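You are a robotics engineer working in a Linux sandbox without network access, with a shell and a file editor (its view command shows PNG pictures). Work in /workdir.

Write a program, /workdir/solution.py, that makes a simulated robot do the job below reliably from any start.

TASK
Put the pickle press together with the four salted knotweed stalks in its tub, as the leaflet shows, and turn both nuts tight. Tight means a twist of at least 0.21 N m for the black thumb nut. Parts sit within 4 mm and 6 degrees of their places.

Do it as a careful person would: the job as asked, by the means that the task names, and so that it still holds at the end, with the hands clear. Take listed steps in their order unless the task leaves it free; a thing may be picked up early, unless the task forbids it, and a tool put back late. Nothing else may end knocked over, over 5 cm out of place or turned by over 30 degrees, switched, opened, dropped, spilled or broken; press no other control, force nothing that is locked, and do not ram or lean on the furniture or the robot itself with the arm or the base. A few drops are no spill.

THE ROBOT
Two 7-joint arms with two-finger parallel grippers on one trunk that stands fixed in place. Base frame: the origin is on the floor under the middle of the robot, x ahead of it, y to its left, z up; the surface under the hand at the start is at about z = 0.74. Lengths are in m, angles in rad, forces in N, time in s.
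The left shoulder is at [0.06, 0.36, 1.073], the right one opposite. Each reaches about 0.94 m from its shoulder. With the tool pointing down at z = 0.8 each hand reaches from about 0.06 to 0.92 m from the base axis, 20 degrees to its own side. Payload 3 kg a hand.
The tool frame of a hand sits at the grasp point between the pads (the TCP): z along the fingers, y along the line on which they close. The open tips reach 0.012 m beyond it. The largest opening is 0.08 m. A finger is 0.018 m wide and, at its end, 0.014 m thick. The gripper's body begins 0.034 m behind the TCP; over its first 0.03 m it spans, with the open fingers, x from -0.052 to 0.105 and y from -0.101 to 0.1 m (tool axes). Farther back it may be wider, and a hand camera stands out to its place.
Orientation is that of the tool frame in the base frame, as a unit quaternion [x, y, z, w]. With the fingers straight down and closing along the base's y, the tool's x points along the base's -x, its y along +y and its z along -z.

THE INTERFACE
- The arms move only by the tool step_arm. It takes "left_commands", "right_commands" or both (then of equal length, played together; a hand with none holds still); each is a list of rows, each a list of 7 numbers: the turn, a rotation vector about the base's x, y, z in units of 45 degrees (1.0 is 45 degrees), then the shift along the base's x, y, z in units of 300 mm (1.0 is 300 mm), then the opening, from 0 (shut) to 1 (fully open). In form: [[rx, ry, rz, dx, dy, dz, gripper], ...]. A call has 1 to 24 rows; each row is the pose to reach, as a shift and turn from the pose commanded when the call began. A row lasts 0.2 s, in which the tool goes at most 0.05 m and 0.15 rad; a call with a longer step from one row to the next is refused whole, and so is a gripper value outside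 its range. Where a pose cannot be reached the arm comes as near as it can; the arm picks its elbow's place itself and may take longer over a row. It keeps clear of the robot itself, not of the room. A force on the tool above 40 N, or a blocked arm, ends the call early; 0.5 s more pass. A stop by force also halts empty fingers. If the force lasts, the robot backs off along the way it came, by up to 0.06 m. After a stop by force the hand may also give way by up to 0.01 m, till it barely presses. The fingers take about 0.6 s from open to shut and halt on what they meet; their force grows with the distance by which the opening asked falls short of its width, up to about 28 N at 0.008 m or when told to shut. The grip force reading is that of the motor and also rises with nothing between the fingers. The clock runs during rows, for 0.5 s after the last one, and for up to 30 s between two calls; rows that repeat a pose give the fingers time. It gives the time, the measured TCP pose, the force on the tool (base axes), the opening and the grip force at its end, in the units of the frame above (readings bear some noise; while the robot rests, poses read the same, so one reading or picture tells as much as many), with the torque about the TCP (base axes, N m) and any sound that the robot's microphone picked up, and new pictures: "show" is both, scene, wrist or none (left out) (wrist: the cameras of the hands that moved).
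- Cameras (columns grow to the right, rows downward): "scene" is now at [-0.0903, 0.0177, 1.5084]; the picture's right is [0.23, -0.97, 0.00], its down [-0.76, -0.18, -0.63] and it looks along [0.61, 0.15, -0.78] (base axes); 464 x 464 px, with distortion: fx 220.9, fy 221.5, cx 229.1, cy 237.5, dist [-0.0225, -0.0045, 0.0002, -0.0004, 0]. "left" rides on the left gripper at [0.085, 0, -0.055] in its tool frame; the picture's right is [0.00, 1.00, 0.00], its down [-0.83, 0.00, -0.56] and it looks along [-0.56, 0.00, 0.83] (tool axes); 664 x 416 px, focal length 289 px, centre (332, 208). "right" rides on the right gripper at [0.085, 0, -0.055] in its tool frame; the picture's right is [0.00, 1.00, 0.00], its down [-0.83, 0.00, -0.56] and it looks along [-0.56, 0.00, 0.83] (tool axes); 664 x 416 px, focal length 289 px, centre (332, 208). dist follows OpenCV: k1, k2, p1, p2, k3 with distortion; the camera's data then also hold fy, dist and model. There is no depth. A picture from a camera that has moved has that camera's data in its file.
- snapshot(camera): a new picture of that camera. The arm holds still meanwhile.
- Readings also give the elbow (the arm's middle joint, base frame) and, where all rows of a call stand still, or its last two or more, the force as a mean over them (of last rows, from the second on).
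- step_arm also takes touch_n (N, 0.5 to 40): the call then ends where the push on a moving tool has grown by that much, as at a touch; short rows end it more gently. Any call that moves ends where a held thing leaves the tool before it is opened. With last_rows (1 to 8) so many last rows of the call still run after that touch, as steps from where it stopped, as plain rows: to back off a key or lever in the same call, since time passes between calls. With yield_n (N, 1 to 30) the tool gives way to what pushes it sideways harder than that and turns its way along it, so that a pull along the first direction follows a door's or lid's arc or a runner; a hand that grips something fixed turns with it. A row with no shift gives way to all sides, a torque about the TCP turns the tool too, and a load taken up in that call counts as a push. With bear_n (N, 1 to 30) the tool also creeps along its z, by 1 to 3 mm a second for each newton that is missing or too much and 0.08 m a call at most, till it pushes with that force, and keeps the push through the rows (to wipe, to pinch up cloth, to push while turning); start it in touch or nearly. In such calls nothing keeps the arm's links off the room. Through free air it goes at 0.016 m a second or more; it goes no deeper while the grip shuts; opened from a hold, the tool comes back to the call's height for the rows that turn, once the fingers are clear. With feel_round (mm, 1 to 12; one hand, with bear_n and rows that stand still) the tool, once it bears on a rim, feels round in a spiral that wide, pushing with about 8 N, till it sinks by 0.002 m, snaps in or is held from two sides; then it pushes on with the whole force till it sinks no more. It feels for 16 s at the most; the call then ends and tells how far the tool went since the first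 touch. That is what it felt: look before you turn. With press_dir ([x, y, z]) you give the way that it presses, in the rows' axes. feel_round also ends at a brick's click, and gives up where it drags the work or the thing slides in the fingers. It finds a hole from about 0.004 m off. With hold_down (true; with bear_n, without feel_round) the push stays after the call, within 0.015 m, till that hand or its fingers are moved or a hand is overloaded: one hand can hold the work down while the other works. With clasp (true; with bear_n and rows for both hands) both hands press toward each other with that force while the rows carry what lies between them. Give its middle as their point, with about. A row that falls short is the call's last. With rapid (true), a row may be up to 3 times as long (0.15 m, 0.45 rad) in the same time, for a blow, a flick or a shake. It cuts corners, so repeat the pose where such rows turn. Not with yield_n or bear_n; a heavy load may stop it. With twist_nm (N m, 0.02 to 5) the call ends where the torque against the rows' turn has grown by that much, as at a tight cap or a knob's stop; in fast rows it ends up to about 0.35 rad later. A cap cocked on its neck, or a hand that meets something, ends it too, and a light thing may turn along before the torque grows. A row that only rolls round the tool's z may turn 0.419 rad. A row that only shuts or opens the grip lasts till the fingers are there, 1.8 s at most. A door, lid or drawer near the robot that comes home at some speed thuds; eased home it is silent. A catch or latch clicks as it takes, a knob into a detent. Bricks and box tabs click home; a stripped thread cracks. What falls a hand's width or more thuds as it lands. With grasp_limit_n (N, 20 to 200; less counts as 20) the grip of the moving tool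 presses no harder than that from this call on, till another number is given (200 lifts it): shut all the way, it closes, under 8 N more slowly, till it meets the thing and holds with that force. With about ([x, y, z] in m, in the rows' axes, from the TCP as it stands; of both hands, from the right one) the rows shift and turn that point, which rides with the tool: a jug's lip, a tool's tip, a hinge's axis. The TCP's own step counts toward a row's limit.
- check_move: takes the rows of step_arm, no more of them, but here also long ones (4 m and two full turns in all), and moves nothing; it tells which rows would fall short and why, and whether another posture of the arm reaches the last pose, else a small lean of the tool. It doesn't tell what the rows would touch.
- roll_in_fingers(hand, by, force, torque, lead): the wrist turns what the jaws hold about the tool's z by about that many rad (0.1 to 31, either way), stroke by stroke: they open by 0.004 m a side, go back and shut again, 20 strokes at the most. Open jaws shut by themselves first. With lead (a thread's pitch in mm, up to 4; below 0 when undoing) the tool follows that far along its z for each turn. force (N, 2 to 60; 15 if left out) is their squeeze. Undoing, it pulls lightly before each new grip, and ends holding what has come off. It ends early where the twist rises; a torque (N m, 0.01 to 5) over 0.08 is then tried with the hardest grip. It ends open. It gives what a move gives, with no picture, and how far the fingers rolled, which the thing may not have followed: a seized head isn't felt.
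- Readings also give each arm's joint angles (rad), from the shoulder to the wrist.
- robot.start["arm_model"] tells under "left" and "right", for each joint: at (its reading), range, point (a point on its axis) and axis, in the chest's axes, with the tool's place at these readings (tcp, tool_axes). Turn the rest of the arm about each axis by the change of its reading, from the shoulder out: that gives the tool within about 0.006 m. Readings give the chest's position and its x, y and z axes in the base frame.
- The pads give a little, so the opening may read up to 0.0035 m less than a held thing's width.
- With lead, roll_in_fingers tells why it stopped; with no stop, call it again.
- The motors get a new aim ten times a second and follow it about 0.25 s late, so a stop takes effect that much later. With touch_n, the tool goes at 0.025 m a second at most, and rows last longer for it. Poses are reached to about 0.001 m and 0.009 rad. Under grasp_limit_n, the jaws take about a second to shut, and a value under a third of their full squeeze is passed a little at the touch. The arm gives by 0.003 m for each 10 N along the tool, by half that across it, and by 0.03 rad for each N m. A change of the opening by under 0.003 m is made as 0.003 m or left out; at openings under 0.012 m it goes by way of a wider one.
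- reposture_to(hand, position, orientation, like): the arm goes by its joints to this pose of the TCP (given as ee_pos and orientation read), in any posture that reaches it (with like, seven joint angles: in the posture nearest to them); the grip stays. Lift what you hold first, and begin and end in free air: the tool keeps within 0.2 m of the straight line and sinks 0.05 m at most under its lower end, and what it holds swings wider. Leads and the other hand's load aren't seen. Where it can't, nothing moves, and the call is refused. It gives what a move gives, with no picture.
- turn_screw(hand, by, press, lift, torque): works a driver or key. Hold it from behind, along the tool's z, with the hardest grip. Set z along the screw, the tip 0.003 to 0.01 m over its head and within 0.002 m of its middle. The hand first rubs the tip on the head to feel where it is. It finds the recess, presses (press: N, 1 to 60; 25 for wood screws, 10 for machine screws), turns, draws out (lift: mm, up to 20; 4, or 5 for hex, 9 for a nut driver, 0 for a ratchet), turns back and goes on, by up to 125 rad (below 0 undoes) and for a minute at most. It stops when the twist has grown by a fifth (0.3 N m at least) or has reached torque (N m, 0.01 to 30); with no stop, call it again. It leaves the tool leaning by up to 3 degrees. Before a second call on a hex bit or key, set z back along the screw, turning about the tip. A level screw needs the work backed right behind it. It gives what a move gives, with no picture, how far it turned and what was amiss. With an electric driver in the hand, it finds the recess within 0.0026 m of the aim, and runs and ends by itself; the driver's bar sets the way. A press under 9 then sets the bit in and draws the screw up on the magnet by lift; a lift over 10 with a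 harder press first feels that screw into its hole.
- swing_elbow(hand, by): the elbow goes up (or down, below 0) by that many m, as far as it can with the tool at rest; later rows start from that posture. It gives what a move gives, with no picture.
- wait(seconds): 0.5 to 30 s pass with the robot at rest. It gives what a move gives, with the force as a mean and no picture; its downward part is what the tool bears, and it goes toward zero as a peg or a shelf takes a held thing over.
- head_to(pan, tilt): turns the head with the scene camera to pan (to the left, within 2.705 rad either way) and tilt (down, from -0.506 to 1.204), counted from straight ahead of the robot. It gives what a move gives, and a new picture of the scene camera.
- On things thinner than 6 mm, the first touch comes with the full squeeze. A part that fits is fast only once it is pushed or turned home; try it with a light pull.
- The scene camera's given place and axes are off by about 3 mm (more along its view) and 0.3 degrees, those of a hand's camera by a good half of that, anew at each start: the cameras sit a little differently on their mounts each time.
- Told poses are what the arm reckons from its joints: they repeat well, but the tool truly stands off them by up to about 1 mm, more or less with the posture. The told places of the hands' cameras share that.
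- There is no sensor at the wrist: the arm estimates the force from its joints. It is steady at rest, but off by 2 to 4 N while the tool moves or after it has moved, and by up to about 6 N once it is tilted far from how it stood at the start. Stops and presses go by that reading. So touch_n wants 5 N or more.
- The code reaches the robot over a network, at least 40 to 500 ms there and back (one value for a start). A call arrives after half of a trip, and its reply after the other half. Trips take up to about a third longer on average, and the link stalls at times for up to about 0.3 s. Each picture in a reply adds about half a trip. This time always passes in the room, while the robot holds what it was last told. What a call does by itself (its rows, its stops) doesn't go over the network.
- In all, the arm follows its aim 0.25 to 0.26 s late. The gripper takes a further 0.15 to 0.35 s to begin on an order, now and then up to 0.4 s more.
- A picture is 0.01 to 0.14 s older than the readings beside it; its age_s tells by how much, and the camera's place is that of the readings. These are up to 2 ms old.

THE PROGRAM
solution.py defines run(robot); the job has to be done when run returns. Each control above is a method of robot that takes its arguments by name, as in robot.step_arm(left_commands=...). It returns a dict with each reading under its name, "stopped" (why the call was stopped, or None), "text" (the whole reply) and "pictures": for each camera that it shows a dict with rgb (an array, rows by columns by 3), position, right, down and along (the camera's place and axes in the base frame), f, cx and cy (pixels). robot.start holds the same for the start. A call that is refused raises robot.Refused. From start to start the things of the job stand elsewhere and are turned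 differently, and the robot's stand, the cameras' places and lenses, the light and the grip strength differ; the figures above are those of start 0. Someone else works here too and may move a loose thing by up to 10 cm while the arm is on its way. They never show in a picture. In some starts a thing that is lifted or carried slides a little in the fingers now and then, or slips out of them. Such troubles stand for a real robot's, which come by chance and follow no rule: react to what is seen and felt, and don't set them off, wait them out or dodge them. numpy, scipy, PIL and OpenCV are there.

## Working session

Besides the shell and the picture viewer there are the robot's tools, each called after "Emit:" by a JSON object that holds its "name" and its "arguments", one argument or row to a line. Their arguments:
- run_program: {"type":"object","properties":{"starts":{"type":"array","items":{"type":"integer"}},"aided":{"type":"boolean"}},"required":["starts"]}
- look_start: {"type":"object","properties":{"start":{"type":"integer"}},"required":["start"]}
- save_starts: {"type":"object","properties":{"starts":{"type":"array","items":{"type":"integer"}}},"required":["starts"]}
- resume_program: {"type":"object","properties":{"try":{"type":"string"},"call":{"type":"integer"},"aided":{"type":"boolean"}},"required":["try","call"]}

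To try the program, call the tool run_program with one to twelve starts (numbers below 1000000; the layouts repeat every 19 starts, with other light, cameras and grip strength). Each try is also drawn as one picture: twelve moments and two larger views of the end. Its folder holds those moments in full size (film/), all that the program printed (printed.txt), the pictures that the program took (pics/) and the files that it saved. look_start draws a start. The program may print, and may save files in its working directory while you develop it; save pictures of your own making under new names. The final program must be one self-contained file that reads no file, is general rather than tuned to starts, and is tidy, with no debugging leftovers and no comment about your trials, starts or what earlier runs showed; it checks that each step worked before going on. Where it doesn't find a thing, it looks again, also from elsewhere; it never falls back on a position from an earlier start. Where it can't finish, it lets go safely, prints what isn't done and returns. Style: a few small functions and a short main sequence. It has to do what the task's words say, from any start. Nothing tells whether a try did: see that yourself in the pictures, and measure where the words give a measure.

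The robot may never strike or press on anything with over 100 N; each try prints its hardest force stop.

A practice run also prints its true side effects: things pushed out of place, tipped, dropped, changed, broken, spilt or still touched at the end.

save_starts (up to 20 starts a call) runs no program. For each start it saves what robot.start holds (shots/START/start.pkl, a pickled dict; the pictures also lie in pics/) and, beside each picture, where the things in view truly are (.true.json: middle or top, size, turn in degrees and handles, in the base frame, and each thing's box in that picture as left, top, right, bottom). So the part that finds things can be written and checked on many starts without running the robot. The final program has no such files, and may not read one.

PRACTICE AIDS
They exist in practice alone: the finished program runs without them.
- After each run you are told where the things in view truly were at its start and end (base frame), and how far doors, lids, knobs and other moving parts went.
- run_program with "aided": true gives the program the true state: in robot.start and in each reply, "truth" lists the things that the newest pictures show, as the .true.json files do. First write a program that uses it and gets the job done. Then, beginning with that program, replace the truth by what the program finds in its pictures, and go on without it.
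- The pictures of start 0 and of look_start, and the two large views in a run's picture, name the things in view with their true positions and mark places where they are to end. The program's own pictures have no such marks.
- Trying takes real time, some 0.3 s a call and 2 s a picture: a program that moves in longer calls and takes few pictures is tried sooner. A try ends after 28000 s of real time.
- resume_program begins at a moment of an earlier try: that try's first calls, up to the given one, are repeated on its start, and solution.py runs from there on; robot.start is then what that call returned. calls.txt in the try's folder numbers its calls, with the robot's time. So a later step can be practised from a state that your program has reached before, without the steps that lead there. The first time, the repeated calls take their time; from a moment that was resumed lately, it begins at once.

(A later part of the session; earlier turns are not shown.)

```bash
cd /workdir; cut -c1-210 runs/009_start1/log.txt
```

```text
[1 1s]   step {}  {"left joints allow a turn about the tool's z of": [4.014, -1.745]} T -0.11 F [1.1, -1.9, 1.3] w 0.08 q7 0.302 z 1.0299
[2 2s]   step {}  {"left joints allow a turn about the tool's z of": [3.84, -1.92]} T -0.02 F [-0.2, -2.2, 1.8] w 0.08 q7 0.117 z 1.0305
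[4 4s]   step {}  {"right joints allow a turn about the tool's z of": [1.745, -3.84]} T 0.11 F [1.1, 0.0, 0.5] w 0.08 q7 0.229 z 1.0688
[5 5s]   step {}  {"right joints allow a turn about the tool's z of": [1.92, -3.84]} T -0.01 F [0.6, -0.8, 1.9] w 0.08 q7 0.223 z 1.0304
[7 6s]   step {}  {"left joints allow a turn about the tool's z of": [3.84, -1.92]} T -0.11 F [1.2, -2.5, 0.0] w 0.08 q7 0.145 z 1.0293
[8 7s]   step {}  {"left joints allow a turn about the tool's z of": [3.84, -1.92]} T -0.09 F [0.4, -2.2, 1.9] w 0.08 q7 0.131 z 0.9715
[10 9s]   step {}  {"right joints allow a turn about the tool's z of": [1.745, -3.84]} T 0.15 F [2.5, 2.4, -0.6] w 0.08 q7 0.237 z 1.0298
[11 10s]   step {}  {"right joints allow a turn about the tool's z of": [1.745, -3.84]} T 0.07 F [1.3, -0.8, 0.4] w 0.08 q7 0.216 z 0.9715
[12 10s] identify True bas0.77 lea0.81 pic0.69 fit0.91 pla0.85 bar0.73 gri0.98 tub0.89 sta0.80 sta0.78 sta0.75 sta0.73 nut0.91 nut0.85 sle0.87 sle0.79
[13 16s]   step {}  {"right joints allow a turn about the tool's z of": [1.92, -3.84]} T 0.06 F [1.9, 2.5, 0.3] w 0.08 q7 0.234 z 1.0502
[14 19s]   step {}  {"right joints allow a turn about the tool's z of": [3.142, -4.363]} T 0.02 F [-0.3, 1.2, -1.0] w 0.08 q7 -0.11 z 1.0493
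[15 19s] PICK tub left at [0.445 0.314 0.749] g[0] cost 0.2 lean 0,0
[16 22s]   step {}  {"left joints allow a turn about the tool's z of": [2.269, -3.491]} T -0.15 F [0.7, -1.3, -0.5] w 0.0279 q7 -1.405 z 0.9713
[17 23s]   step {}  {"left joints allow a turn about the tool's z of": [2.269, -3.665]} T -0.16 F [-1.7, -2.5, 0.9] w 0.0279 q7 -1.478 z 0.8516
[18 23s]  refit tub m0.79 d[-0.4  0.1 -0. ] r[-0.2  0.7 -0.1] err[-0.1 -0.6  0.6] yaw-88
[19 24s]   step {}  {"left joints allow a turn about the tool's z of": [2.967, -4.363]} T -0.04 F [-0.2, -2.3, 1.8] w 0.0279 q7 -1.51 z 0.8102
[20 25s]   step {}  {"left joints allow a turn about the tool's z of": [2.967, -4.363]} T -0.12 F [-0.5, -1.6, 2.0] w 0.0279 q7 -1.518 z 0.8095
[21 26s]   step {}  {"left joints allow a turn about the tool's z of": [2.967, -4.363]} T -0.15 F [-1.2, -3.3, 0.5] w 0.0279 q7 -1.518 z 0.8106
[22 27s]   step {'touch_n': 6}  {"left joints allow a turn about the tool's z of": [2.967, -4.363]} T 0.01 F [2.4, 0.5, 1.3] w 0.0279 q7 -1.536 z 0.7857
[23 28s]   step {}  {"left joints allow a turn about the tool's z of": [2.967, -4.363]} T 0.01 F [2.9, 0.7, 1.3] w 0.0029 q7 -1.536 z 0.7858
[24 30s]   step {'touch_n': 6}  {"left joints allow a turn about the tool's z of": [2.967, -4.363]} T -0.22 F [0.3, -1.0, -1.4] w 0.0029 q7 -1.52 z 0.8051
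[24 30s]  picked True 0.0029
[25 31s]   step {}  {"left joints allow a turn about the tool's z of": [2.094, -3.491]} T -0.16 F [0.0, -0.4, -1.3] w 0.0029 q7 -1.445 z 0.9174
[26 34s]   step {}  {"left joints allow a turn about the tool's z of": [4.014, -1.571]} T -0.15 F [1.4, -1.6, 0.1] w 0.0029 q7 0.489 z 0.9188
[27 34s]  hold m0.60 m0.65 d[-0.6  0.1  0.1] r[0.2 1.1 0.1] err[ 1.2 -0.5 -1.2] yaw-20
[27 34s]  refit base m0.70 d[ 1.1  1.3 -0.3] r[ 0.1 -0.2  0.1] err[ 0.2  0.1 -0.4] yaw160
[28 36s]   step {}  {"left joints allow a turn about the tool's z of": [4.887, -2.269]} T 0.01 F [0.0, 0.0, 0.9] w 0.0029 q7 0.642 z 0.8139
[29 36s]  hold m0.58 m0.61 d[-0.3  0.  -0. ] r[ 0.   0.4 -0.1] err[ 0.5 -0.5 -0.9] yaw-19
[29 36s]  refit base m0.72 d[ 0.1  0.1 -0.2] r[-0.1  0.  -0. ] err[ 0.2  0.3 -0.6] yaw160
[30 37s]   step {}  {"left joints allow a turn about the tool's z of": [4.887, -2.269]} T -0.11 F [-0.2, -0.6, 0.0] w 0.0029 q7 0.67 z 0.8083
[31 38s]   step {}  {"left joints allow a turn about the tool's z of": [4.887, -2.269]} T -0.17 F [0.8, -0.4, -0.7] w 0.0029 q7 0.667 z 0.8091
[32 38s]   step {}  {"left joints allow a turn about the tool's z of": [4.887, -2.269]} T -0.2 F [1.8, -1.7, -0.8] w 0.0029 q7 0.654 z 0.8087
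[33 40s]   step {'touch_n': 6} stopped in row 1 (left hand): the force on the tool changed by as much {"left joints allow a turn about the tool's z of": [4.887, -2.443], 'stopped in row 1 (left hand)': "the for
[33 40s]  insert True lift 0.0 from d[ 0.1  0.7 12.1] r[0.  0.2 0. ] to d[-0.1 -0.4  1. ] r[-0.1  0.2  0. ]
[34 41s]   step {}  {"left joints allow a turn about the tool's z of": [4.887, -2.443]} T -0.02 F [1.1, 0.3, 2.0] w 0.0278 q7 0.67 z 0.7976
[35 42s]   step {'touch_n': 6}  {"left joints allow a turn about the tool's z of": [4.887, -2.269]} T -0.25 F [1.1, -1.2, -2.1] w 0.0278 q7 0.651 z 0.8128
[36 43s]   step {}  {"left joints allow a turn about the tool's z of": [4.887, -1.571]} T -0.22 F [0.9, -0.7, -0.6] w 0.0278 q7 0.581 z 0.8624
[37 43s]  refit base m0.77 d[ 0.1  0.1 -0.2] r[ 0.1 -0.   0. ] err[ 0.3  0.3 -0.9] yaw161
[37 43s]  refit tub m0.80 d[ 0.1 -0.4  0.3] r[-0.6  1.1 -0.2] err[ 0.8  0.1 -0.4] yaw-19
[38 43s] PICK grid left at [0.292 0.309 0.748] g[2] cost 2.4 lean 13,12
[39 46s]   step {}  {"left joints allow a turn about the tool's z of": [4.363, -2.269]} T -0.11 F [0.7, -1.8, 1.2] w 0.0118 q7 -0.086 z 0.8625
[40 46s]   step {}  {"left joints allow a turn about the tool's z of": [3.665, -2.094]} T 0.0 F [1.0, -1.9, 1.4] w 0.0118 q7 -0.058 z 0.8315
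[41 46s]  refit grid m0.92 d[ 0.1 -0.2  0.4] r[-0.5 -1.   0.1] err[-0.2 -0.5 -0.4] yaw-111
[42 47s]   step {}  {"left joints allow a turn about the tool's z of": [3.665, -2.094]} T -0.01 F [-0.9, -1.3, 1.2] w 0.0118 q7 -0.038 z 0.7928
[43 48s]   step {}  {"left joints allow a turn about the tool's z of": [3.665, -2.094]} T -0.02 F [0.2, -1.9, 1.7] w 0.0118 q7 -0.04 z 0.7928
[44 49s]   step {}  {"left joints allow a turn about the tool's z of": [3.665, -2.094]} T -0.12 F [1.6, -2.5, -0.2] w 0.0118 q7 -0.03 z 0.7926
[45 50s]   step {'touch_n': 6}  {"left joints allow a turn about the tool's z of": [4.363, -2.967]} T 0.02 F [0.1, -0.7, 1.0] w 0.0118 q7 -0.005 z 0.7695
[46 51s]   step {}  {"left joints allow a turn about the tool's z of": [4.363, -2.967]} T 0.05 F [-0.2, -0.9, 2.0] w 0.0062 q7 -0.005 z 0.7693
[47 52s]   step {'touch_n': 6}  {"left joints allow a turn about the tool's z of": [3.665, -2.094]} T -0.23 F [0.6, -2.6, -0.8] w 0.0062 q7 -0.035 z 0.7894
[47 52s]  picked True 0.0062
[48 54s]   step {}  {"left joints allow a turn about the tool's z of": [4.363, -2.967]} T -0.14 F [0.2, -2.2, 0.1] w 0.0062 q7 -0.105 z 0.9014
[49 57s]   step {}  {"left joints allow a turn about the tool's z of": [3.316, -2.793]} T -0.19 F [0.6, -1.3, -0.4] w 0.0062 q7 -0.681 z 0.9009
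[50 57s]  hold m0.80 m0.82 d[0.  0.1 0.1] r[-0.1  0.1  0. ] err[-0.2  0.1 -1.2] yaw161
[50 57s]  refit base m0.87 d[ 0.1 -0.7 -0.1] r[-0.  -0.  -0.1] err[ 0.4 -0.4 -1. ] yaw161
[51 58s]   step {}  {"left joints allow a turn about the tool's z of": [3.491, -3.665]} T 0.0 F [1.5, -1.0, 0.2] w 0.0062 q7 -0.581 z 0.8356
[52 58s]  hold m0.82 m0.84 d[0.  0.  0.1] r[-0. -0.  0.] err[ 0.2 -0.1 -1.3] yaw160
[52 58s]  refit base m0.87 d[ 0.   0.5 -0.1] r[ 0. -0.  0.] err[ 0.4  0.1 -1.1] yaw161
[53 59s]   step {}  {"left joints allow a turn about the tool's z of": [3.491, -3.665]} T -0.02 F [-0.3, -0.8, -0.2] w 0.0062 q7 -0.567 z 0.8289
[54 60s]   step {}  {"left joints allow a turn about the tool's z of": [3.491, -3.665]} T -0.07 F [1.2, -2.6, -0.9] w 0.0062 q7 -0.579 z 0.83
[55 62s]   step {'touch_n': 6} stopped in row 2 (left hand): the force on the tool changed by as much {"left joints allow a turn about the tool's z of": [3.491, -3.665], 'stopped in row 2 (left hand)': "the for
[55 62s]  insert True lift 0.0 from d[ 0.1  0.2 46.5] r[-0.1  0.2  0.2] to d[ 0.4 -0.7  0.7] r[-0.1  0.1 -0.1]
[56 64s]   step {}  {"left joints allow a turn about the tool's z of": [3.491, -3.665]} T 0.06 F [-0.1, -1.0, 2.0] w 0.0122 q7 -0.522 z 0.7842
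[57 65s]   step {'touch_n': 6}  {"left joints allow a turn about the tool's z of": [3.491, -3.665]} T -0.15 F [0.7, -0.7, -1.0] w 0.0122 q7 -0.536 z 0.799
[58 66s]   step {}  {"left joints allow a turn about the tool's z of": [3.491, -2.793]} T -0.21 F [0.4, 0.0, 1.3] w 0.0122 q7 -0.585 z 0.8474
[59 66s]  refit base m0.80 d[-0.2 -0.1  0. ] r[-0. -0.  0.] err[ 0.2  0.  -1. ] yaw161
[59 66s]  refit grid m0.91 d[ 0.4 -1.1  0.4] r[ 0.2 -0.2 -0. ] err[-0.5 -0.1 -0.7] yaw161
[60 69s]   step {}  {"left joints allow a turn about the tool's z of": [2.793, -2.793]} T -0.17 F [-2.2, -2.3, -0.9] w 0.0122 q7 -0.799 z 1.0504
[61 73s]   step {}  {"left joints allow a turn about the tool's z of": [3.84, -2.793]} T -0.04 F [-0.1, -2.3, 0.1] w 0.0122 q7 -0.48 z 1.0501
[62 73s] PICK stalk right at [0.4   0.164 0.757] g[0] cost 2.6 lean 0,0
[63 77s]   step {}  {"right joints allow a turn about the tool's z of": [1.047, -5.061]} T 0.01 F [0.8, -0.2, -1.3] w 0.08 q7 1.075 z 1.05
[64 79s]   step {}  {"right joints allow a turn about the tool's z of": [1.745, -5.236]} T 0.04 F [0.8, 1.7, -1.7] w 0.08 q7 1.204 z 0.8339
[65 79s]  refit stalk m0.88 d[ 1.3 -1.   0. ] r[ 0.  -0.   0.2] err[ 1.2 -0.4  0.1] yaw-88
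[66 81s]   step {}  {"right joints allow a turn about the tool's z of": [1.745, -5.236]} T 0.05 F [0.2, 0.7, -1.8] w 0.08 q7 1.225 z 0.794
[67 82s]   step {'touch_n': 6}  {"right joints allow a turn about the tool's z of": [1.745, -5.236]} T 0.12 F [1.0, 0.5, -0.6] w 0.08 q7 1.248 z 0.7686
[68 84s]   step {}  {"right joints allow a turn about the tool's z of": [1.745, -5.236]} T 0.15 F [2.3, -0.1, -0.5] w 0.0694 q7 1.255 z 0.7687
[69 85s]   step {'touch_n': 6}  {"right joints allow a turn about the tool's z of": [1.745, -5.236]} T -0.09 F [0.0, 1.7, -2.1] w 0.0694 q7 1.241 z 0.7885
[69 85s]  picked True 0.0694
[70 86s]   step {}  {"right joints allow a turn about the tool's z of": [1.047, -5.236]} T -0.09 F [0.2, 2.1, -2.6] w 0.0694 q7 1.168 z 0.8917
[71 88s]   step {}  {"right joints allow a turn about the tool's z of": [0.873, -5.411]} T -0.03 F [0.2, 1.3, -1.1] w 0.0694 q7 1.124 z 0.8909
[72 88s]  hold m0.79 m0.85 d[-1.5  0.4  1.3] r[0.4 1.3 0.1] err[-1.   0.5  1.2] yaw-109
[72 88s]  refit base m0.75 d[ 0.  -0.   0.2] r[0.2 0.1 0.1] err[ 0.3 -0.2 -0.9] yaw161
[73 89s]   step {}  {"right joints allow a turn about the tool's z of": [0.873, -5.585]} T 0.07 F [-0.4, 0.5, -1.6] w 0.0694 q7 1.306 z 0.8369
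[74 89s]  hold m0.84 m0.85 d[0.  0.1 0. ] r[ 0.1 -0.   0. ] err[-0.6  0.8  0.4] yaw-109
[74 89s]  refit base m0.62 d[-1.   0.1 -0. ] r[-0.1  0.1 -0.1] err[-0.7  0.  -0.9] yaw161
[75 90s]   step {}  {"right joints allow a turn about the tool's z of": [0.873, -5.585]} T 0.1 F [0.4, 0.9, -1.0] w 0.0694 q7 1.314 z 0.8314
[76 91s]   step {'touch_n': 6}  {"right joints allow a turn about the tool's z of": [1.745, -5.585]} T 0.05 F [-0.4, 1.3, 0.5] w 0.0694 q7 1.33 z 0.8182
[76 91s]  insert True lift 33.0 from d[-0.1  0.3 13.2] r[ 0.1 -0.2  0.1] to d[ 0.2 -0.4  0. ] r[-0.   0.3 -0. ]
[77 92s]   step {}  {"right joints allow a turn about the tool's z of": [1.745, -5.585]} T 0.04 F [-0.2, 1.5, 0.3] w 0.08 q7 1.332 z 0.8182
[78 93s]   step {'touch_n': 6}  {"right joints allow a turn about the tool's z of": [0.873, -5.585]} T -0.12 F [-1.8, 1.7, -2.8] w 0.08 q7 1.297 z 0.8327
[79 94s]   step {}  {"right joints allow a turn about the tool's z of": [0.873, -5.411]} T 0.02 F [-1.1, 0.3, -2.8] w 0.08 q7 1.175 z 0.8831
[80 94s]  refit base m0.63 d[ 0.7 -0.3  0.2] r[-0.   0.   0.1] err[-0.  -0.3 -0.7] yaw161
[80 94s]  refit stalk m0.67 d[ 0.2 -0.5  0.8] r[-0.2  0.  -0.2] err[-1.   0.5 -0.1] yaw-109
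[81 97s]   step {}  {"right joints allow a turn about the tool's z of": [1.745, -4.712]} T 0.08 F [1.9, 0.8, -2.1] w 0.08 q7 0.983 z 1.0497
[82 99s]   step {}  {"right joints allow a turn about the tool's z of": [3.142, -4.363]} T 0.07 F [-0.6, 2.8, -1.6] w 0.08 q7 -0.094 z 1.0499
[83 99s] PICK stalk left at [0.595 0.205 0.748] g[0] cost 2.4 lean 0,0
[84 102s]   step {}  {"left joints allow a turn about the tool's z of": [4.014, -1.571]} T -0.08 F [-0.8, -0.5, 1.1] w 0.0797 q7 0.347 z 1.0503
[85 104s]   step {}  {"left joints allow a turn about the tool's z of": [4.712, -2.443]} T -0.1 F [0.4, -1.6, 2.3] w 0.0797 q7 0.407 z 0.8244
[86 104s]  refit stalk m0.97 d[ 0.6 -0.7  0. ] r[0.  0.  0.1] err[-0.1  0.2 -1.1] yaw94
[87 105s]   step {}  {"left joints allow a turn about the tool's z of": [4.712, -2.443]} T -0.06 F [-0.2, -0.6, 1.5] w 0.0797 q7 0.428 z 0.7849
[88 106s]   step {'touch_n': 6}  {"left joints allow a turn about the tool's z of": [4.712, -2.443]} T -0.14 F [0.6, -0.7, 1.1] w 0.0797 q7 0.431 z 0.7604
[89 108s]   step {}  {"left joints allow a turn about the tool's z of": [4.712, -2.443]} T -0.16 F [1.2, -0.8, 0.8] w 0.0696 q7 0.431 z 0.7606
[90 110s]   step {'touch_n': 6}  {"left joints allow a turn about the tool's z of": [4.712, -2.443]} T -0.28 F [0.6, -1.1, 0.4] w 0.0696 q7 0.428 z 0.7795
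[90 110s]  picked True 0.0696
[91 111s]   step {}  {"left joints allow a turn about the tool's z of": [4.712, -1.745]} T -0.26 F [1.7, -0.7, -1.8] w 0.0696 q7 0.391 z 0.8927
[92 113s]   step {}  {"left joints allow a turn about the tool's z of": [4.887, -1.396]} T -0.14 F [1.4, -0.1, 1.6] w 0.0696 q7 0.648 z 0.8923
[93 113s]  hold m0.76 m0.88 d[-1.9  0.5  1.7] r[ 0.5  1.8 -0.6] err[-1.1  0.1  0.9] yaw70
[93 113s]  refit base m0.67 d[-0.4  0.4 -0. ] r[ 0.   0.1 -0.2] err[-0.3  0.  -0.8] yaw161
[94 114s]   step {}  {"left joints allow a turn about the tool's z of": [4.887, -2.269]} T -0.06 F [-0.8, -0.1, 1.8] w 0.0696 q7 0.766 z 0.8385
[95 114s]  hold m0.85 m0.85 d[ 0.  -0.   0.1] r[ 0.1 -0.  -0. ] err[-1.1  0.2  0.3] yaw71
[95 114s]  refit base m0.73 d[ 0.5  0.1 -0.3] r[ 0.  -0.1  0. ] err[ 0.1  0.2 -1.1] yaw161
[96 115s]   step {}  {"left joints allow a turn about the tool's z of": [4.887, -2.269]} T -0.14 F [1.5, -1.8, 1.2] w 0.0696 q7 0.773 z 0.8308
[97 116s]   step {}  {"left joints allow a turn about the tool's z of": [4.887, -2.269]} T -0.27 F [-0.4, -1.0, -0.1] w 0.0696 q7 0.771 z 0.8322
[98 116s]   step {}  {"left joints allow a turn about the tool's z of": [4.887, -2.269]} T -0.22 F [1.0, -1.7, 0.4] w 0.0696 q7 0.766 z 0.8322
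[99 117s]   step {'touch_n': 6}  {"left joints allow a turn about the tool's z of": [5.061, -2.269]} T -0.01 F [1.6, -1.4, 0.2] w 0.0696 q7 0.789 z 0.8181
[99 117s]  insert True lift 32.5 from d[-0.5 -0.4 14. ] r[-0.   0.  -0.3] to d[-0.3 -0.1 -0.1] r[-0.4  0.1  0.1]
[100 118s]   step {}  {"left joints allow a turn about the tool's z of": [5.061, -2.269]} T 0.0 F [1.6, -1.4, 0.4] w 0.08 q7 0.789 z 0.818
[101 120s]   step {'touch_n': 6}  {"left joints allow a turn about the tool's z of": [4.887, -2.269]} T -0.35 F [0.4, -0.9, -1.2] w 0.08 q7 0.768 z 0.8328
[102 120s]   step {}  {"left joints allow a turn about the tool's z of": [4.887, -1.396]} T -0.16 F [0.9, 0.9, -0.1] w 0.08 q7 0.698 z 0.8826
[103 120s]  refit base m0.69 d[ 0.3  0.4 -0. ] r[ 0.1 -0.2  0.1] err[ 0.2  0.4 -1.1] yaw161
[103 120s]  refit stalk m0.93 d[ 1.  -0.9  0.8] r[ 0.2 -0.1  0.5] err[ 0.5  0.3 -0.3] yaw71
< truncated lines 122-446 >
...0.887
[370 463s]   step {'touch_n': 6}  {"right joints allow a turn about the tool's z of": [4.712, -1.745]} T 0.19 F [-1.0, 1.5, -0.5] w 0.046 q7 -2.485 z 0.8613
[371 463s]   step {}  {"right joints allow a turn about the tool's z of": [4.712, -1.745]} T 0.1 F [-0.1, 0.9, -0.7] w 0.046 q7 -2.489 z 0.8635
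[372 464s]   step {}  {"right joints allow a turn about the tool's z of": [4.712, -1.745]} T 0.05 F [-0.7, 2.2, 0.0] w 0.046 q7 -2.477 z 0.8613
[373 465s]   step {}  {"right joints allow a turn about the tool's z of": [4.712, -1.745]} T 0.01 F [0.2, -0.7, -1.1] w 0.046 q7 -2.482 z 0.8623
[374 466s]   step {}  {"right joints allow a turn about the tool's z of": [4.712, -1.745]} T 0.05 F [0.7, -0.6, -1.4] w 0.0278 q7 -2.482 z 0.8623
[375 469s]   step {'twist_nm': 0.3}  {"right joints allow a turn about the tool's z of": [0.524, -5.934]} T 0.0 F [-3.9, 3.1, -0.5] w 0.0278 q7 1.529 z 0.8616
[375 469s]  rolled -240 of -240
[376 470s]   step {}  {"right joints allow a turn about the tool's z of": [0.524, -5.934]} T 0.0 F [-0.2, 1.4, -2.5] w 0.0458 q7 1.522 z 0.8614
[377 473s]   step {}  {"right joints allow a turn about the tool's z of": [4.712, -1.745]} T 0.05 F [2.0, 0.8, -0.8] w 0.0458 q7 -2.466 z 0.8617
[378 474s]   step {}  {"right joints allow a turn about the tool's z of": [4.712, -1.745]} T 0.07 F [1.3, 0.5, -1.9] w 0.0458 q7 -2.459 z 0.8619
[379 474s]   step {}  {"right joints allow a turn about the tool's z of": [4.712, -1.745]} T 0.11 F [0.2, -0.9, -2.5] w 0.0458 q7 -2.484 z 0.861
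[380 475s]   step {}  {"right joints allow a turn about the tool's z of": [4.712, -1.745]} T 0.11 F [1.0, -1.1, -1.3] w 0.0458 q7 -2.471 z 0.8611
[381 477s]   step {}  {"right joints allow a turn about the tool's z of": [4.712, -1.745]} T 0.13 F [1.1, -0.8, -0.6] w 0.0278 q7 -2.47 z 0.8614
[382 480s]   step {'twist_nm': 0.3}  {"right joints allow a turn about the tool's z of": [0.524, -5.934]} T 0.06 F [2.5, -1.9, -1.2] w 0.0278 q7 1.539 z 0.8605
[382 480s]  rolled -240 of -240
[383 481s]   step {}  {"right joints allow a turn about the tool's z of": [0.524, -5.934]} T -0.03 F [-1.0, 2.5, -0.5] w 0.0458 q7 1.532 z 0.8607
[384 484s]   step {}  {"right joints allow a turn about the tool's z of": [4.712, -1.745]} T 0.05 F [2.1, 1.7, -0.5] w 0.0458 q7 -2.456 z 0.8616
[385 485s]   step {}  {"right joints allow a turn about the tool's z of": [4.712, -1.745]} T 0.07 F [0.4, 0.8, -0.2] w 0.0458 q7 -2.445 z 0.8608
[386 485s]   step {}  {"right joints allow a turn about the tool's z of": [4.712, -1.745]} T 0.1 F [0.6, 1.4, -0.4] w 0.0458 q7 -2.452 z 0.8607
[387 486s]   step {}  {"right joints allow a turn about the tool's z of": [4.712, -1.745]} T 0.13 F [1.4, 1.7, -0.4] w 0.0458 q7 -2.452 z 0.86
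[388 488s]   step {}  {"right joints allow a turn about the tool's z of": [4.712, -1.745]} T 0.16 F [0.1, 2.2, -1.2] w 0.0281 q7 -2.452 z 0.8599
[389 490s]   step {'twist_nm': 0.3}  {"right joints allow a turn about the tool's z of": [0.524, -5.934]} T 0.13 F [1.1, 1.1, -0.3] w 0.0281 q7 1.539 z 0.8591
[389 490s]  rolled -240 of -240
[390 492s]   step {}  {"right joints allow a turn about the tool's z of": [0.524, -5.934]} T 0.13 F [1.1, 1.6, -0.3] w 0.0461 q7 1.539 z 0.8592
[391 494s]   step {}  {"right joints allow a turn about the tool's z of": [4.712, -1.745]} T 0.11 F [0.6, 0.9, -1.1] w 0.0461 q7 -2.449 z 0.8601
[392 495s]   step {}  {"right joints allow a turn about the tool's z of": [4.712, -1.745]} T 0.12 F [1.1, -0.5, -3.5] w 0.0461 q7 -2.428 z 0.8598
[393 497s]   step {}  {"right joints allow a turn about the tool's z of": [4.712, -1.745]} T 0.14 F [0.4, 2.2, -3.2] w 0.0279 q7 -2.421 z 0.8598
[394 500s]   step {'twist_nm': 0.3}  {"right joints allow a turn about the tool's z of": [0.524, -5.934]} T 0.13 F [3.1, -0.9, -2.1] w 0.0279 q7 1.566 z 0.8589
[394 500s]  rolled -240 of -240
[395 500s]   step {}  {"right joints allow a turn about the tool's z of": [0.524, -5.934]} T 0.04 F [0.8, 0.8, -0.6] w 0.046 q7 1.562 z 0.859
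[396 503s]   step {}  {"right joints allow a turn about the tool's z of": [4.712, -1.745]} T 0.07 F [0.8, 1.0, -1.4] w 0.046 q7 -2.457 z 0.8592
[397 504s]   step {}  {"right joints allow a turn about the tool's z of": [4.712, -1.745]} T 0.07 F [0.6, 0.6, -2.3] w 0.046 q7 -2.449 z 0.8593
[398 505s]   step {}  {"right joints allow a turn about the tool's z of": [4.712, -1.745]} T 0.07 F [0.3, 2.4, -1.9] w 0.046 q7 -2.438 z 0.8584
[399 506s]   step {}  {"right joints allow a turn about the tool's z of": [4.712, -1.745]} T 0.07 F [1.3, 2.6, -1.1] w 0.046 q7 -2.44 z 0.8595
[400 507s]   step {}  {"right joints allow a turn about the tool's z of": [4.712, -1.745]} T 0.04 F [2.1, 2.3, -1.6] w 0.0278 q7 -2.456 z 0.8593
[401 510s]   step {'twist_nm': 0.3}  {"right joints allow a turn about the tool's z of": [0.524, -5.934]} T 0.16 F [3.2, -0.2, 0.1] w 0.0278 q7 1.55 z 0.8585
[401 510s]  rolled -240 of -240
[402 511s]   step {}  {"right joints allow a turn about the tool's z of": [0.524, -5.934]} T 0.14 F [1.2, 1.1, -1.6] w 0.0458 q7 1.546 z 0.8584
[403 514s]   step {}  {"right joints allow a turn about the tool's z of": [4.712, -1.745]} T -0.09 F [0.6, 1.1, -0.8] w 0.0458 q7 -2.449 z 0.8587
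[404 514s]   step {}  {"right joints allow a turn about the tool's z of": [4.712, -1.745]} T 0.04 F [-0.1, 1.1, -0.8] w 0.0458 q7 -2.421 z 0.8586
[405 515s]   step {}  {"right joints allow a turn about the tool's z of": [4.712, -1.745]} T -0.01 F [-0.7, 0.1, -0.9] w 0.0458 q7 -2.429 z 0.8577
[406 516s]   step {}  {"right joints allow a turn about the tool's z of": [4.712, -1.745]} T 0.01 F [0.1, -0.1, -0.4] w 0.0458 q7 -2.436 z 0.8576
[407 517s]   step {}  {"right joints allow a turn about the tool's z of": [4.712, -1.745]} T -0.01 F [0.6, 1.5, -0.8] w 0.0279 q7 -2.438 z 0.8576
[408 521s]   step {'twist_nm': 0.3}  {"right joints allow a turn about the tool's z of": [0.524, -5.934]} T 0.04 F [4.8, 0.1, -1.2] w 0.0279 q7 1.548 z 0.8568
[408 521s]  rolled -240 of -240
[409 522s]   step {}  {"right joints allow a turn about the tool's z of": [0.524, -5.934]} T -0.05 F [1.6, 1.5, 0.1] w 0.046 q7 1.545 z 0.857
[410 525s]   step {}  {"right joints allow a turn about the tool's z of": [4.712, -1.745]} T 0.12 F [0.7, 1.1, -0.9] w 0.046 q7 -2.45 z 0.8578
[411 526s]   step {}  {"right joints allow a turn about the tool's z of": [4.712, -1.745]} T 0.14 F [0.4, 0.4, -2.8] w 0.046 q7 -2.443 z 0.8579
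[412 526s]   step {}  {"right joints allow a turn about the tool's z of": [4.712, -1.745]} T 0.12 F [1.2, 0.4, -2.0] w 0.046 q7 -2.433 z 0.857
[413 527s]   step {}  {"right joints allow a turn about the tool's z of": [4.712, -1.745]} T 0.13 F [1.2, 0.9, -2.3] w 0.046 q7 -2.435 z 0.8567
[414 529s]   step {}  {"right joints allow a turn about the tool's z of": [4.712, -1.745]} T 0.09 F [1.2, 0.2, -1.7] w 0.0279 q7 -2.435 z 0.8566
[415 532s]   step {'twist_nm': 0.3}  {"right joints allow a turn about the tool's z of": [0.524, -5.934]} T -0.01 F [0.7, 1.5, -0.6] w 0.0279 q7 1.539 z 0.8559
[415 532s]  rolled -240 of -240
[416 533s]   step {}  {"right joints allow a turn about the tool's z of": [0.524, -5.934]} T 0.0 F [-0.3, 1.2, -1.4] w 0.046 q7 1.529 z 0.8561
[417 536s]   step {}  {"right joints allow a turn about the tool's z of": [4.712, -1.745]} T 0.0 F [0.1, 1.7, -2.9] w 0.046 q7 -2.423 z 0.857
[418 536s]   step {}  {"right joints allow a turn about the tool's z of": [4.712, -1.745]} T 0.04 F [0.0, 0.5, -0.6] w 0.046 q7 -2.436 z 0.8561
[419 537s]   step {}  {"right joints allow a turn about the tool's z of": [4.712, -1.745]} T 0.06 F [-1.5, 0.8, -2.3] w 0.046 q7 -2.414 z 0.856
[420 538s]   step {}  {"right joints allow a turn about the tool's z of": [4.712, -1.745]} T 0.08 F [-0.8, 2.1, -1.2] w 0.046 q7 -2.435 z 0.857
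[421 539s]   step {}  {"right joints allow a turn about the tool's z of": [4.712, -1.745]} T 0.12 F [-0.2, 1.0, -0.8] w 0.0279 q7 -2.435 z 0.857
[422 545s]   step {'twist_nm': 0.2}  {"right joints allow a turn about the tool's z of": [2.618, -3.84]} T 0.14 F [2.2, 2.9, -1.9] w 0.0279 q7 -0.461 z 0.8566
[423 550s]   step {'twist_nm': 0.2}  {"right joints allow a turn about the tool's z of": [0.524, -5.934]} T 0.01 F [3.9, -1.0, -2.3] w 0.0279 q7 1.559 z 0.8563
[423 550s]  rolled -240 of -240
[424 552s]   step {}  {"right joints allow a turn about the tool's z of": [0.524, -5.934]} T -0.01 F [0.0, 0.0, -1.6] w 0.0459 q7 1.555 z 0.856
[425 554s]   step {}  {"right joints allow a turn about the tool's z of": [4.712, -1.745]} T 0.09 F [0.2, 2.3, -2.7] w 0.0459 q7 -2.447 z 0.8568
[426 555s]   step {}  {"right joints allow a turn about the tool's z of": [4.712, -1.745]} T 0.11 F [0.3, 1.8, 0.0] w 0.0459 q7 -2.417 z 0.8554
[427 556s]   step {}  {"right joints allow a turn about the tool's z of": [4.712, -1.745]} T 0.09 F [-0.5, -0.3, -0.1] w 0.0459 q7 -2.429 z 0.8555
[428 558s]   step {}  {"right joints allow a turn about the tool's z of": [4.712, -1.745]} T 0.11 F [2.0, -2.8, -1.0] w 0.0279 q7 -2.436 z 0.8555
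[429 564s]   step {'twist_nm': 0.2}  {"right joints allow a turn about the tool's z of": [2.618, -3.84]} T 0.02 F [4.2, 1.3, -1.4] w 0.0279 q7 -0.447 z 0.8552
[430 568s]   step {'twist_nm': 0.2} stopped in row 14 (right hand): the torque grew by the amount asked; t {"right joints allow a turn about the tool's z of": [1.571, -5.061], 'stopped in row 14 (right hand)': 
[430 568s]  rolled -188 of -240
[431 569s]   step {}  {"right joints allow a turn about the tool's z of": [1.571, -5.061]} T 0.17 F [-0.7, 2.2, -2.4] w 0.046 q7 0.674 z 0.8546
[432 572s]   step {}  {"right joints allow a turn about the tool's z of": [4.712, -1.92]} T 0.02 F [1.0, 0.7, -2.4] w 0.046 q7 -2.306 z 0.8551
[433 572s]   step {}  {"right joints allow a turn about the tool's z of": [4.712, -1.92]} T 0.08 F [1.1, 0.5, -1.8] w 0.046 q7 -2.285 z 0.8553
[434 573s]   step {}  {"right joints allow a turn about the tool's z of": [4.712, -1.92]} T 0.08 F [0.3, 3.3, -0.7] w 0.046 q7 -2.304 z 0.8542
[435 574s]   step {}  {"right joints allow a turn about the tool's z of": [4.712, -1.92]} T 0.08 F [2.0, 2.2, -1.8] w 0.046 q7 -2.306 z 0.855
[436 575s]   step {}  {"right joints allow a turn about the tool's z of": [4.712, -1.92]} T 0.12 F [1.7, -3.5, -0.9] w 0.0279 q7 -2.281 z 0.8549
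[437 581s]   step {'twist_nm': 0.35}  {"right joints allow a turn about the tool's z of": [4.014, -2.443]} T 0.1 F [-0.1, 0.1, -0.4] w 0.0279 q7 -1.703 z 0.8551
[437 581s]  rolled -36 of -36
[438 582s]   step {}  {"right joints allow a turn about the tool's z of": [4.014, -2.443]} T 0.1 F [-0.1, 0.2, 0.3] w 0.0459 q7 -1.695 z 0.8552
[439 583s]   step {}  {"right joints allow a turn about the tool's z of": [5.061, -1.396]} T 0.04 F [-0.1, 1.8, -1.2] w 0.0459 q7 -2.69 z 0.8556
[440 584s]   step {}  {"right joints allow a turn about the tool's z of": [5.061, -1.396]} T 0.09 F [1.5, -1.0, -0.6] w 0.0459 q7 -2.681 z 0.8546
[441 584s]   step {}  {"right joints allow a turn about the tool's z of": [5.061, -1.396]} T 0.07 F [-0.2, 0.0, -2.5] w 0.0459 q7 -2.69 z 0.8544
[442 586s]   step {}  {"right joints allow a turn about the tool's z of": [5.061, -1.396]} T 0.04 F [1.1, -0.6, -0.9] w 0.0279 q7 -2.686 z 0.8544
[443 588s]   step {'twist_nm': 0.2} stopped in row 5 (right hand): the torque grew by the amount asked; th {"right joints allow a turn about the tool's z of": [4.712, -1.745], 'stopped in row 5 (right hand)': '
[443 588s]  rolled -19 of -240
[444 589s]   step {}  {"right joints allow a turn about the tool's z of": [4.712, -1.745]} T 0.09 F [-0.8, 0.1, -0.4] w 0.0459 q7 -2.388 z 0.8543
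[445 590s]   step {}  {"right joints allow a turn about the tool's z of": [4.712, -1.745]} T 0.09 F [-0.9, 0.1, -0.4] w 0.0459 q7 -2.388 z 0.8544
[446 591s]   step {}  {"right joints allow a turn about the tool's z of": [4.712, -1.745]} T 0.12 F [-0.9, 0.2, -0.4] w 0.0279 q7 -2.386 z 0.8544
[447 595s]   step {'twist_nm': 0.35} stopped in row 11 (right hand): the torque grew by the amount asked; t {"right joints allow a turn about the tool's z of": [4.538, -1.92], 'stopped in row 11 (right hand)': 
[447 595s]  rolled -15 of -36
[448 596s]   step {}  {"right joints allow a turn about the tool's z of": [4.538, -1.92]} T 0.15 F [0.0, -0.1, 0.3] w 0.0459 q7 -2.159 z 0.8544
[449 597s]   step {}  {"right joints allow a turn about the tool's z of": [4.363, -1.396]} T 0.1 F [-0.7, 0.1, -3.0] w 0.0459 q7 -2.267 z 0.8992
[450 597s]  refit base m0.83 d[ 0.5  0.3 -0.2] r[ 0.1 -0.  -0.3] err[-0.5 -0.3 -1. ] yaw159
[450 597s]  refit nut m0.76 d[ 0.  -0.1 -0.1] r[-0.1  0.  -3.1] err[ 0.3  0.3 -1.2] yaw113
[450 597s]  nut height 0.12
[450 597s] TIGHTEN
[451 598s]   step {}  {"right joints allow a turn about the tool's z of": [4.363, -1.396]} T 0.12 F [0.5, 1.7, -2.3] w 0.0459 q7 -2.272 z 0.902
[452 600s]   step {}  {"right joints allow a turn about the tool's z of": [3.665, -2.793]} T 0.12 F [0.8, 0.2, -2.8] w 0.0459 q7 -0.86 z 0.9014
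[453 600s]  refit base m0.80 d[0.4 0.1 0.2] r[ 0.1  0.  -0.2] err[-0.  -0.3 -0.8] yaw159
[453 600s]  refit nut m0.86 d[-0.   0.   1.1] r[ 0.  -0.  -0.1] err[0.5 0.3 0.5] yaw44
[453 600s]  nut height 1.49
[454 602s]   step {}  {"right joints allow a turn about the tool's z of": [5.76, -0.698]} T 0.03 F [1.7, -0.4, -2.4] w 0.0459 q7 -2.986 z 0.9018
[455 603s]   step {}  {"right joints allow a turn about the tool's z of": [4.887, -0.698]} T 0.08 F [1.1, -0.4, -0.6] w 0.0459 q7 -2.897 z 0.8813
[456 604s]   step {'touch_n': 6}  {"right joints allow a turn about the tool's z of": [4.887, -0.873]} T 0.09 F [1.5, 0.3, -0.8] w 0.0459 q7 -2.803 z 0.8557
[457 605s]   step {}  {"right joints allow a turn about the tool's z of": [4.887, -1.396]} T 0.12 F [-0.9, -0.2, -1.3] w 0.0459 q7 -2.826 z 0.8558
[458 607s]   step {}  {"right joints allow a turn about the tool's z of": [4.887, -1.396]} T 0.06 F [-2.1, -1.4, -0.1] w 0.0279 q7 -2.826 z 0.8557
[459 608s]   step {'twist_nm': 0.35} stopped in row 3 (right hand): the torque grew by the amount asked; th {"right joints allow a turn about the tool's z of": [4.887, -0.873], 'stopped in row 3 (right hand)': 
[459 608s]  rolled -1 of -36
[460 609s]   step {}  {"right joints allow a turn about the tool's z of": [4.887, -0.873]} T 0.01 F [-0.9, 0.2, -1.6] w 0.046 q7 -2.815 z 0.8557
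[461 610s]   step {}  {"right joints allow a turn about the tool's z of": [5.76, -0.698]} T 0.01 F [-0.4, 1.9, -2.6] w 0.046 q7 -2.971 z 0.9009
[462 610s]  refit base m0.74 d[0.2 0.2 0.2] r[-0.   0.1 -0. ] err[ 0.3  0.9 -0.6] yaw159
[462 610s]  refit nut m0.83 d[-0.   0.   0.1] r[-0.1  0.1  0.1] err[0.9 0.6 0.9] yaw43
[462 610s]  nut height 1.57
[463 612s]   step {}  {"right joints allow a turn about the tool's z of": [5.76, -0.698]} T -0.02 F [1.1, 0.3, -1.8] w 0.046 q7 -3.098 z 1.0493
[464 617s]   step {}  {"right joints allow a turn about the tool's z of": [3.665, -4.014]} T 0.1 F [0.2, 2.2, -2.3] w 0.046 q7 -0.93 z 1.0505
[465 618s]   step {}  {"right joints allow a turn about the tool's z of": [3.142, -4.363]} T 0.17 F [-0.6, 2.4, -1.0] w 0.046 q7 -0.538 z 1.05
[465 618s] END
```

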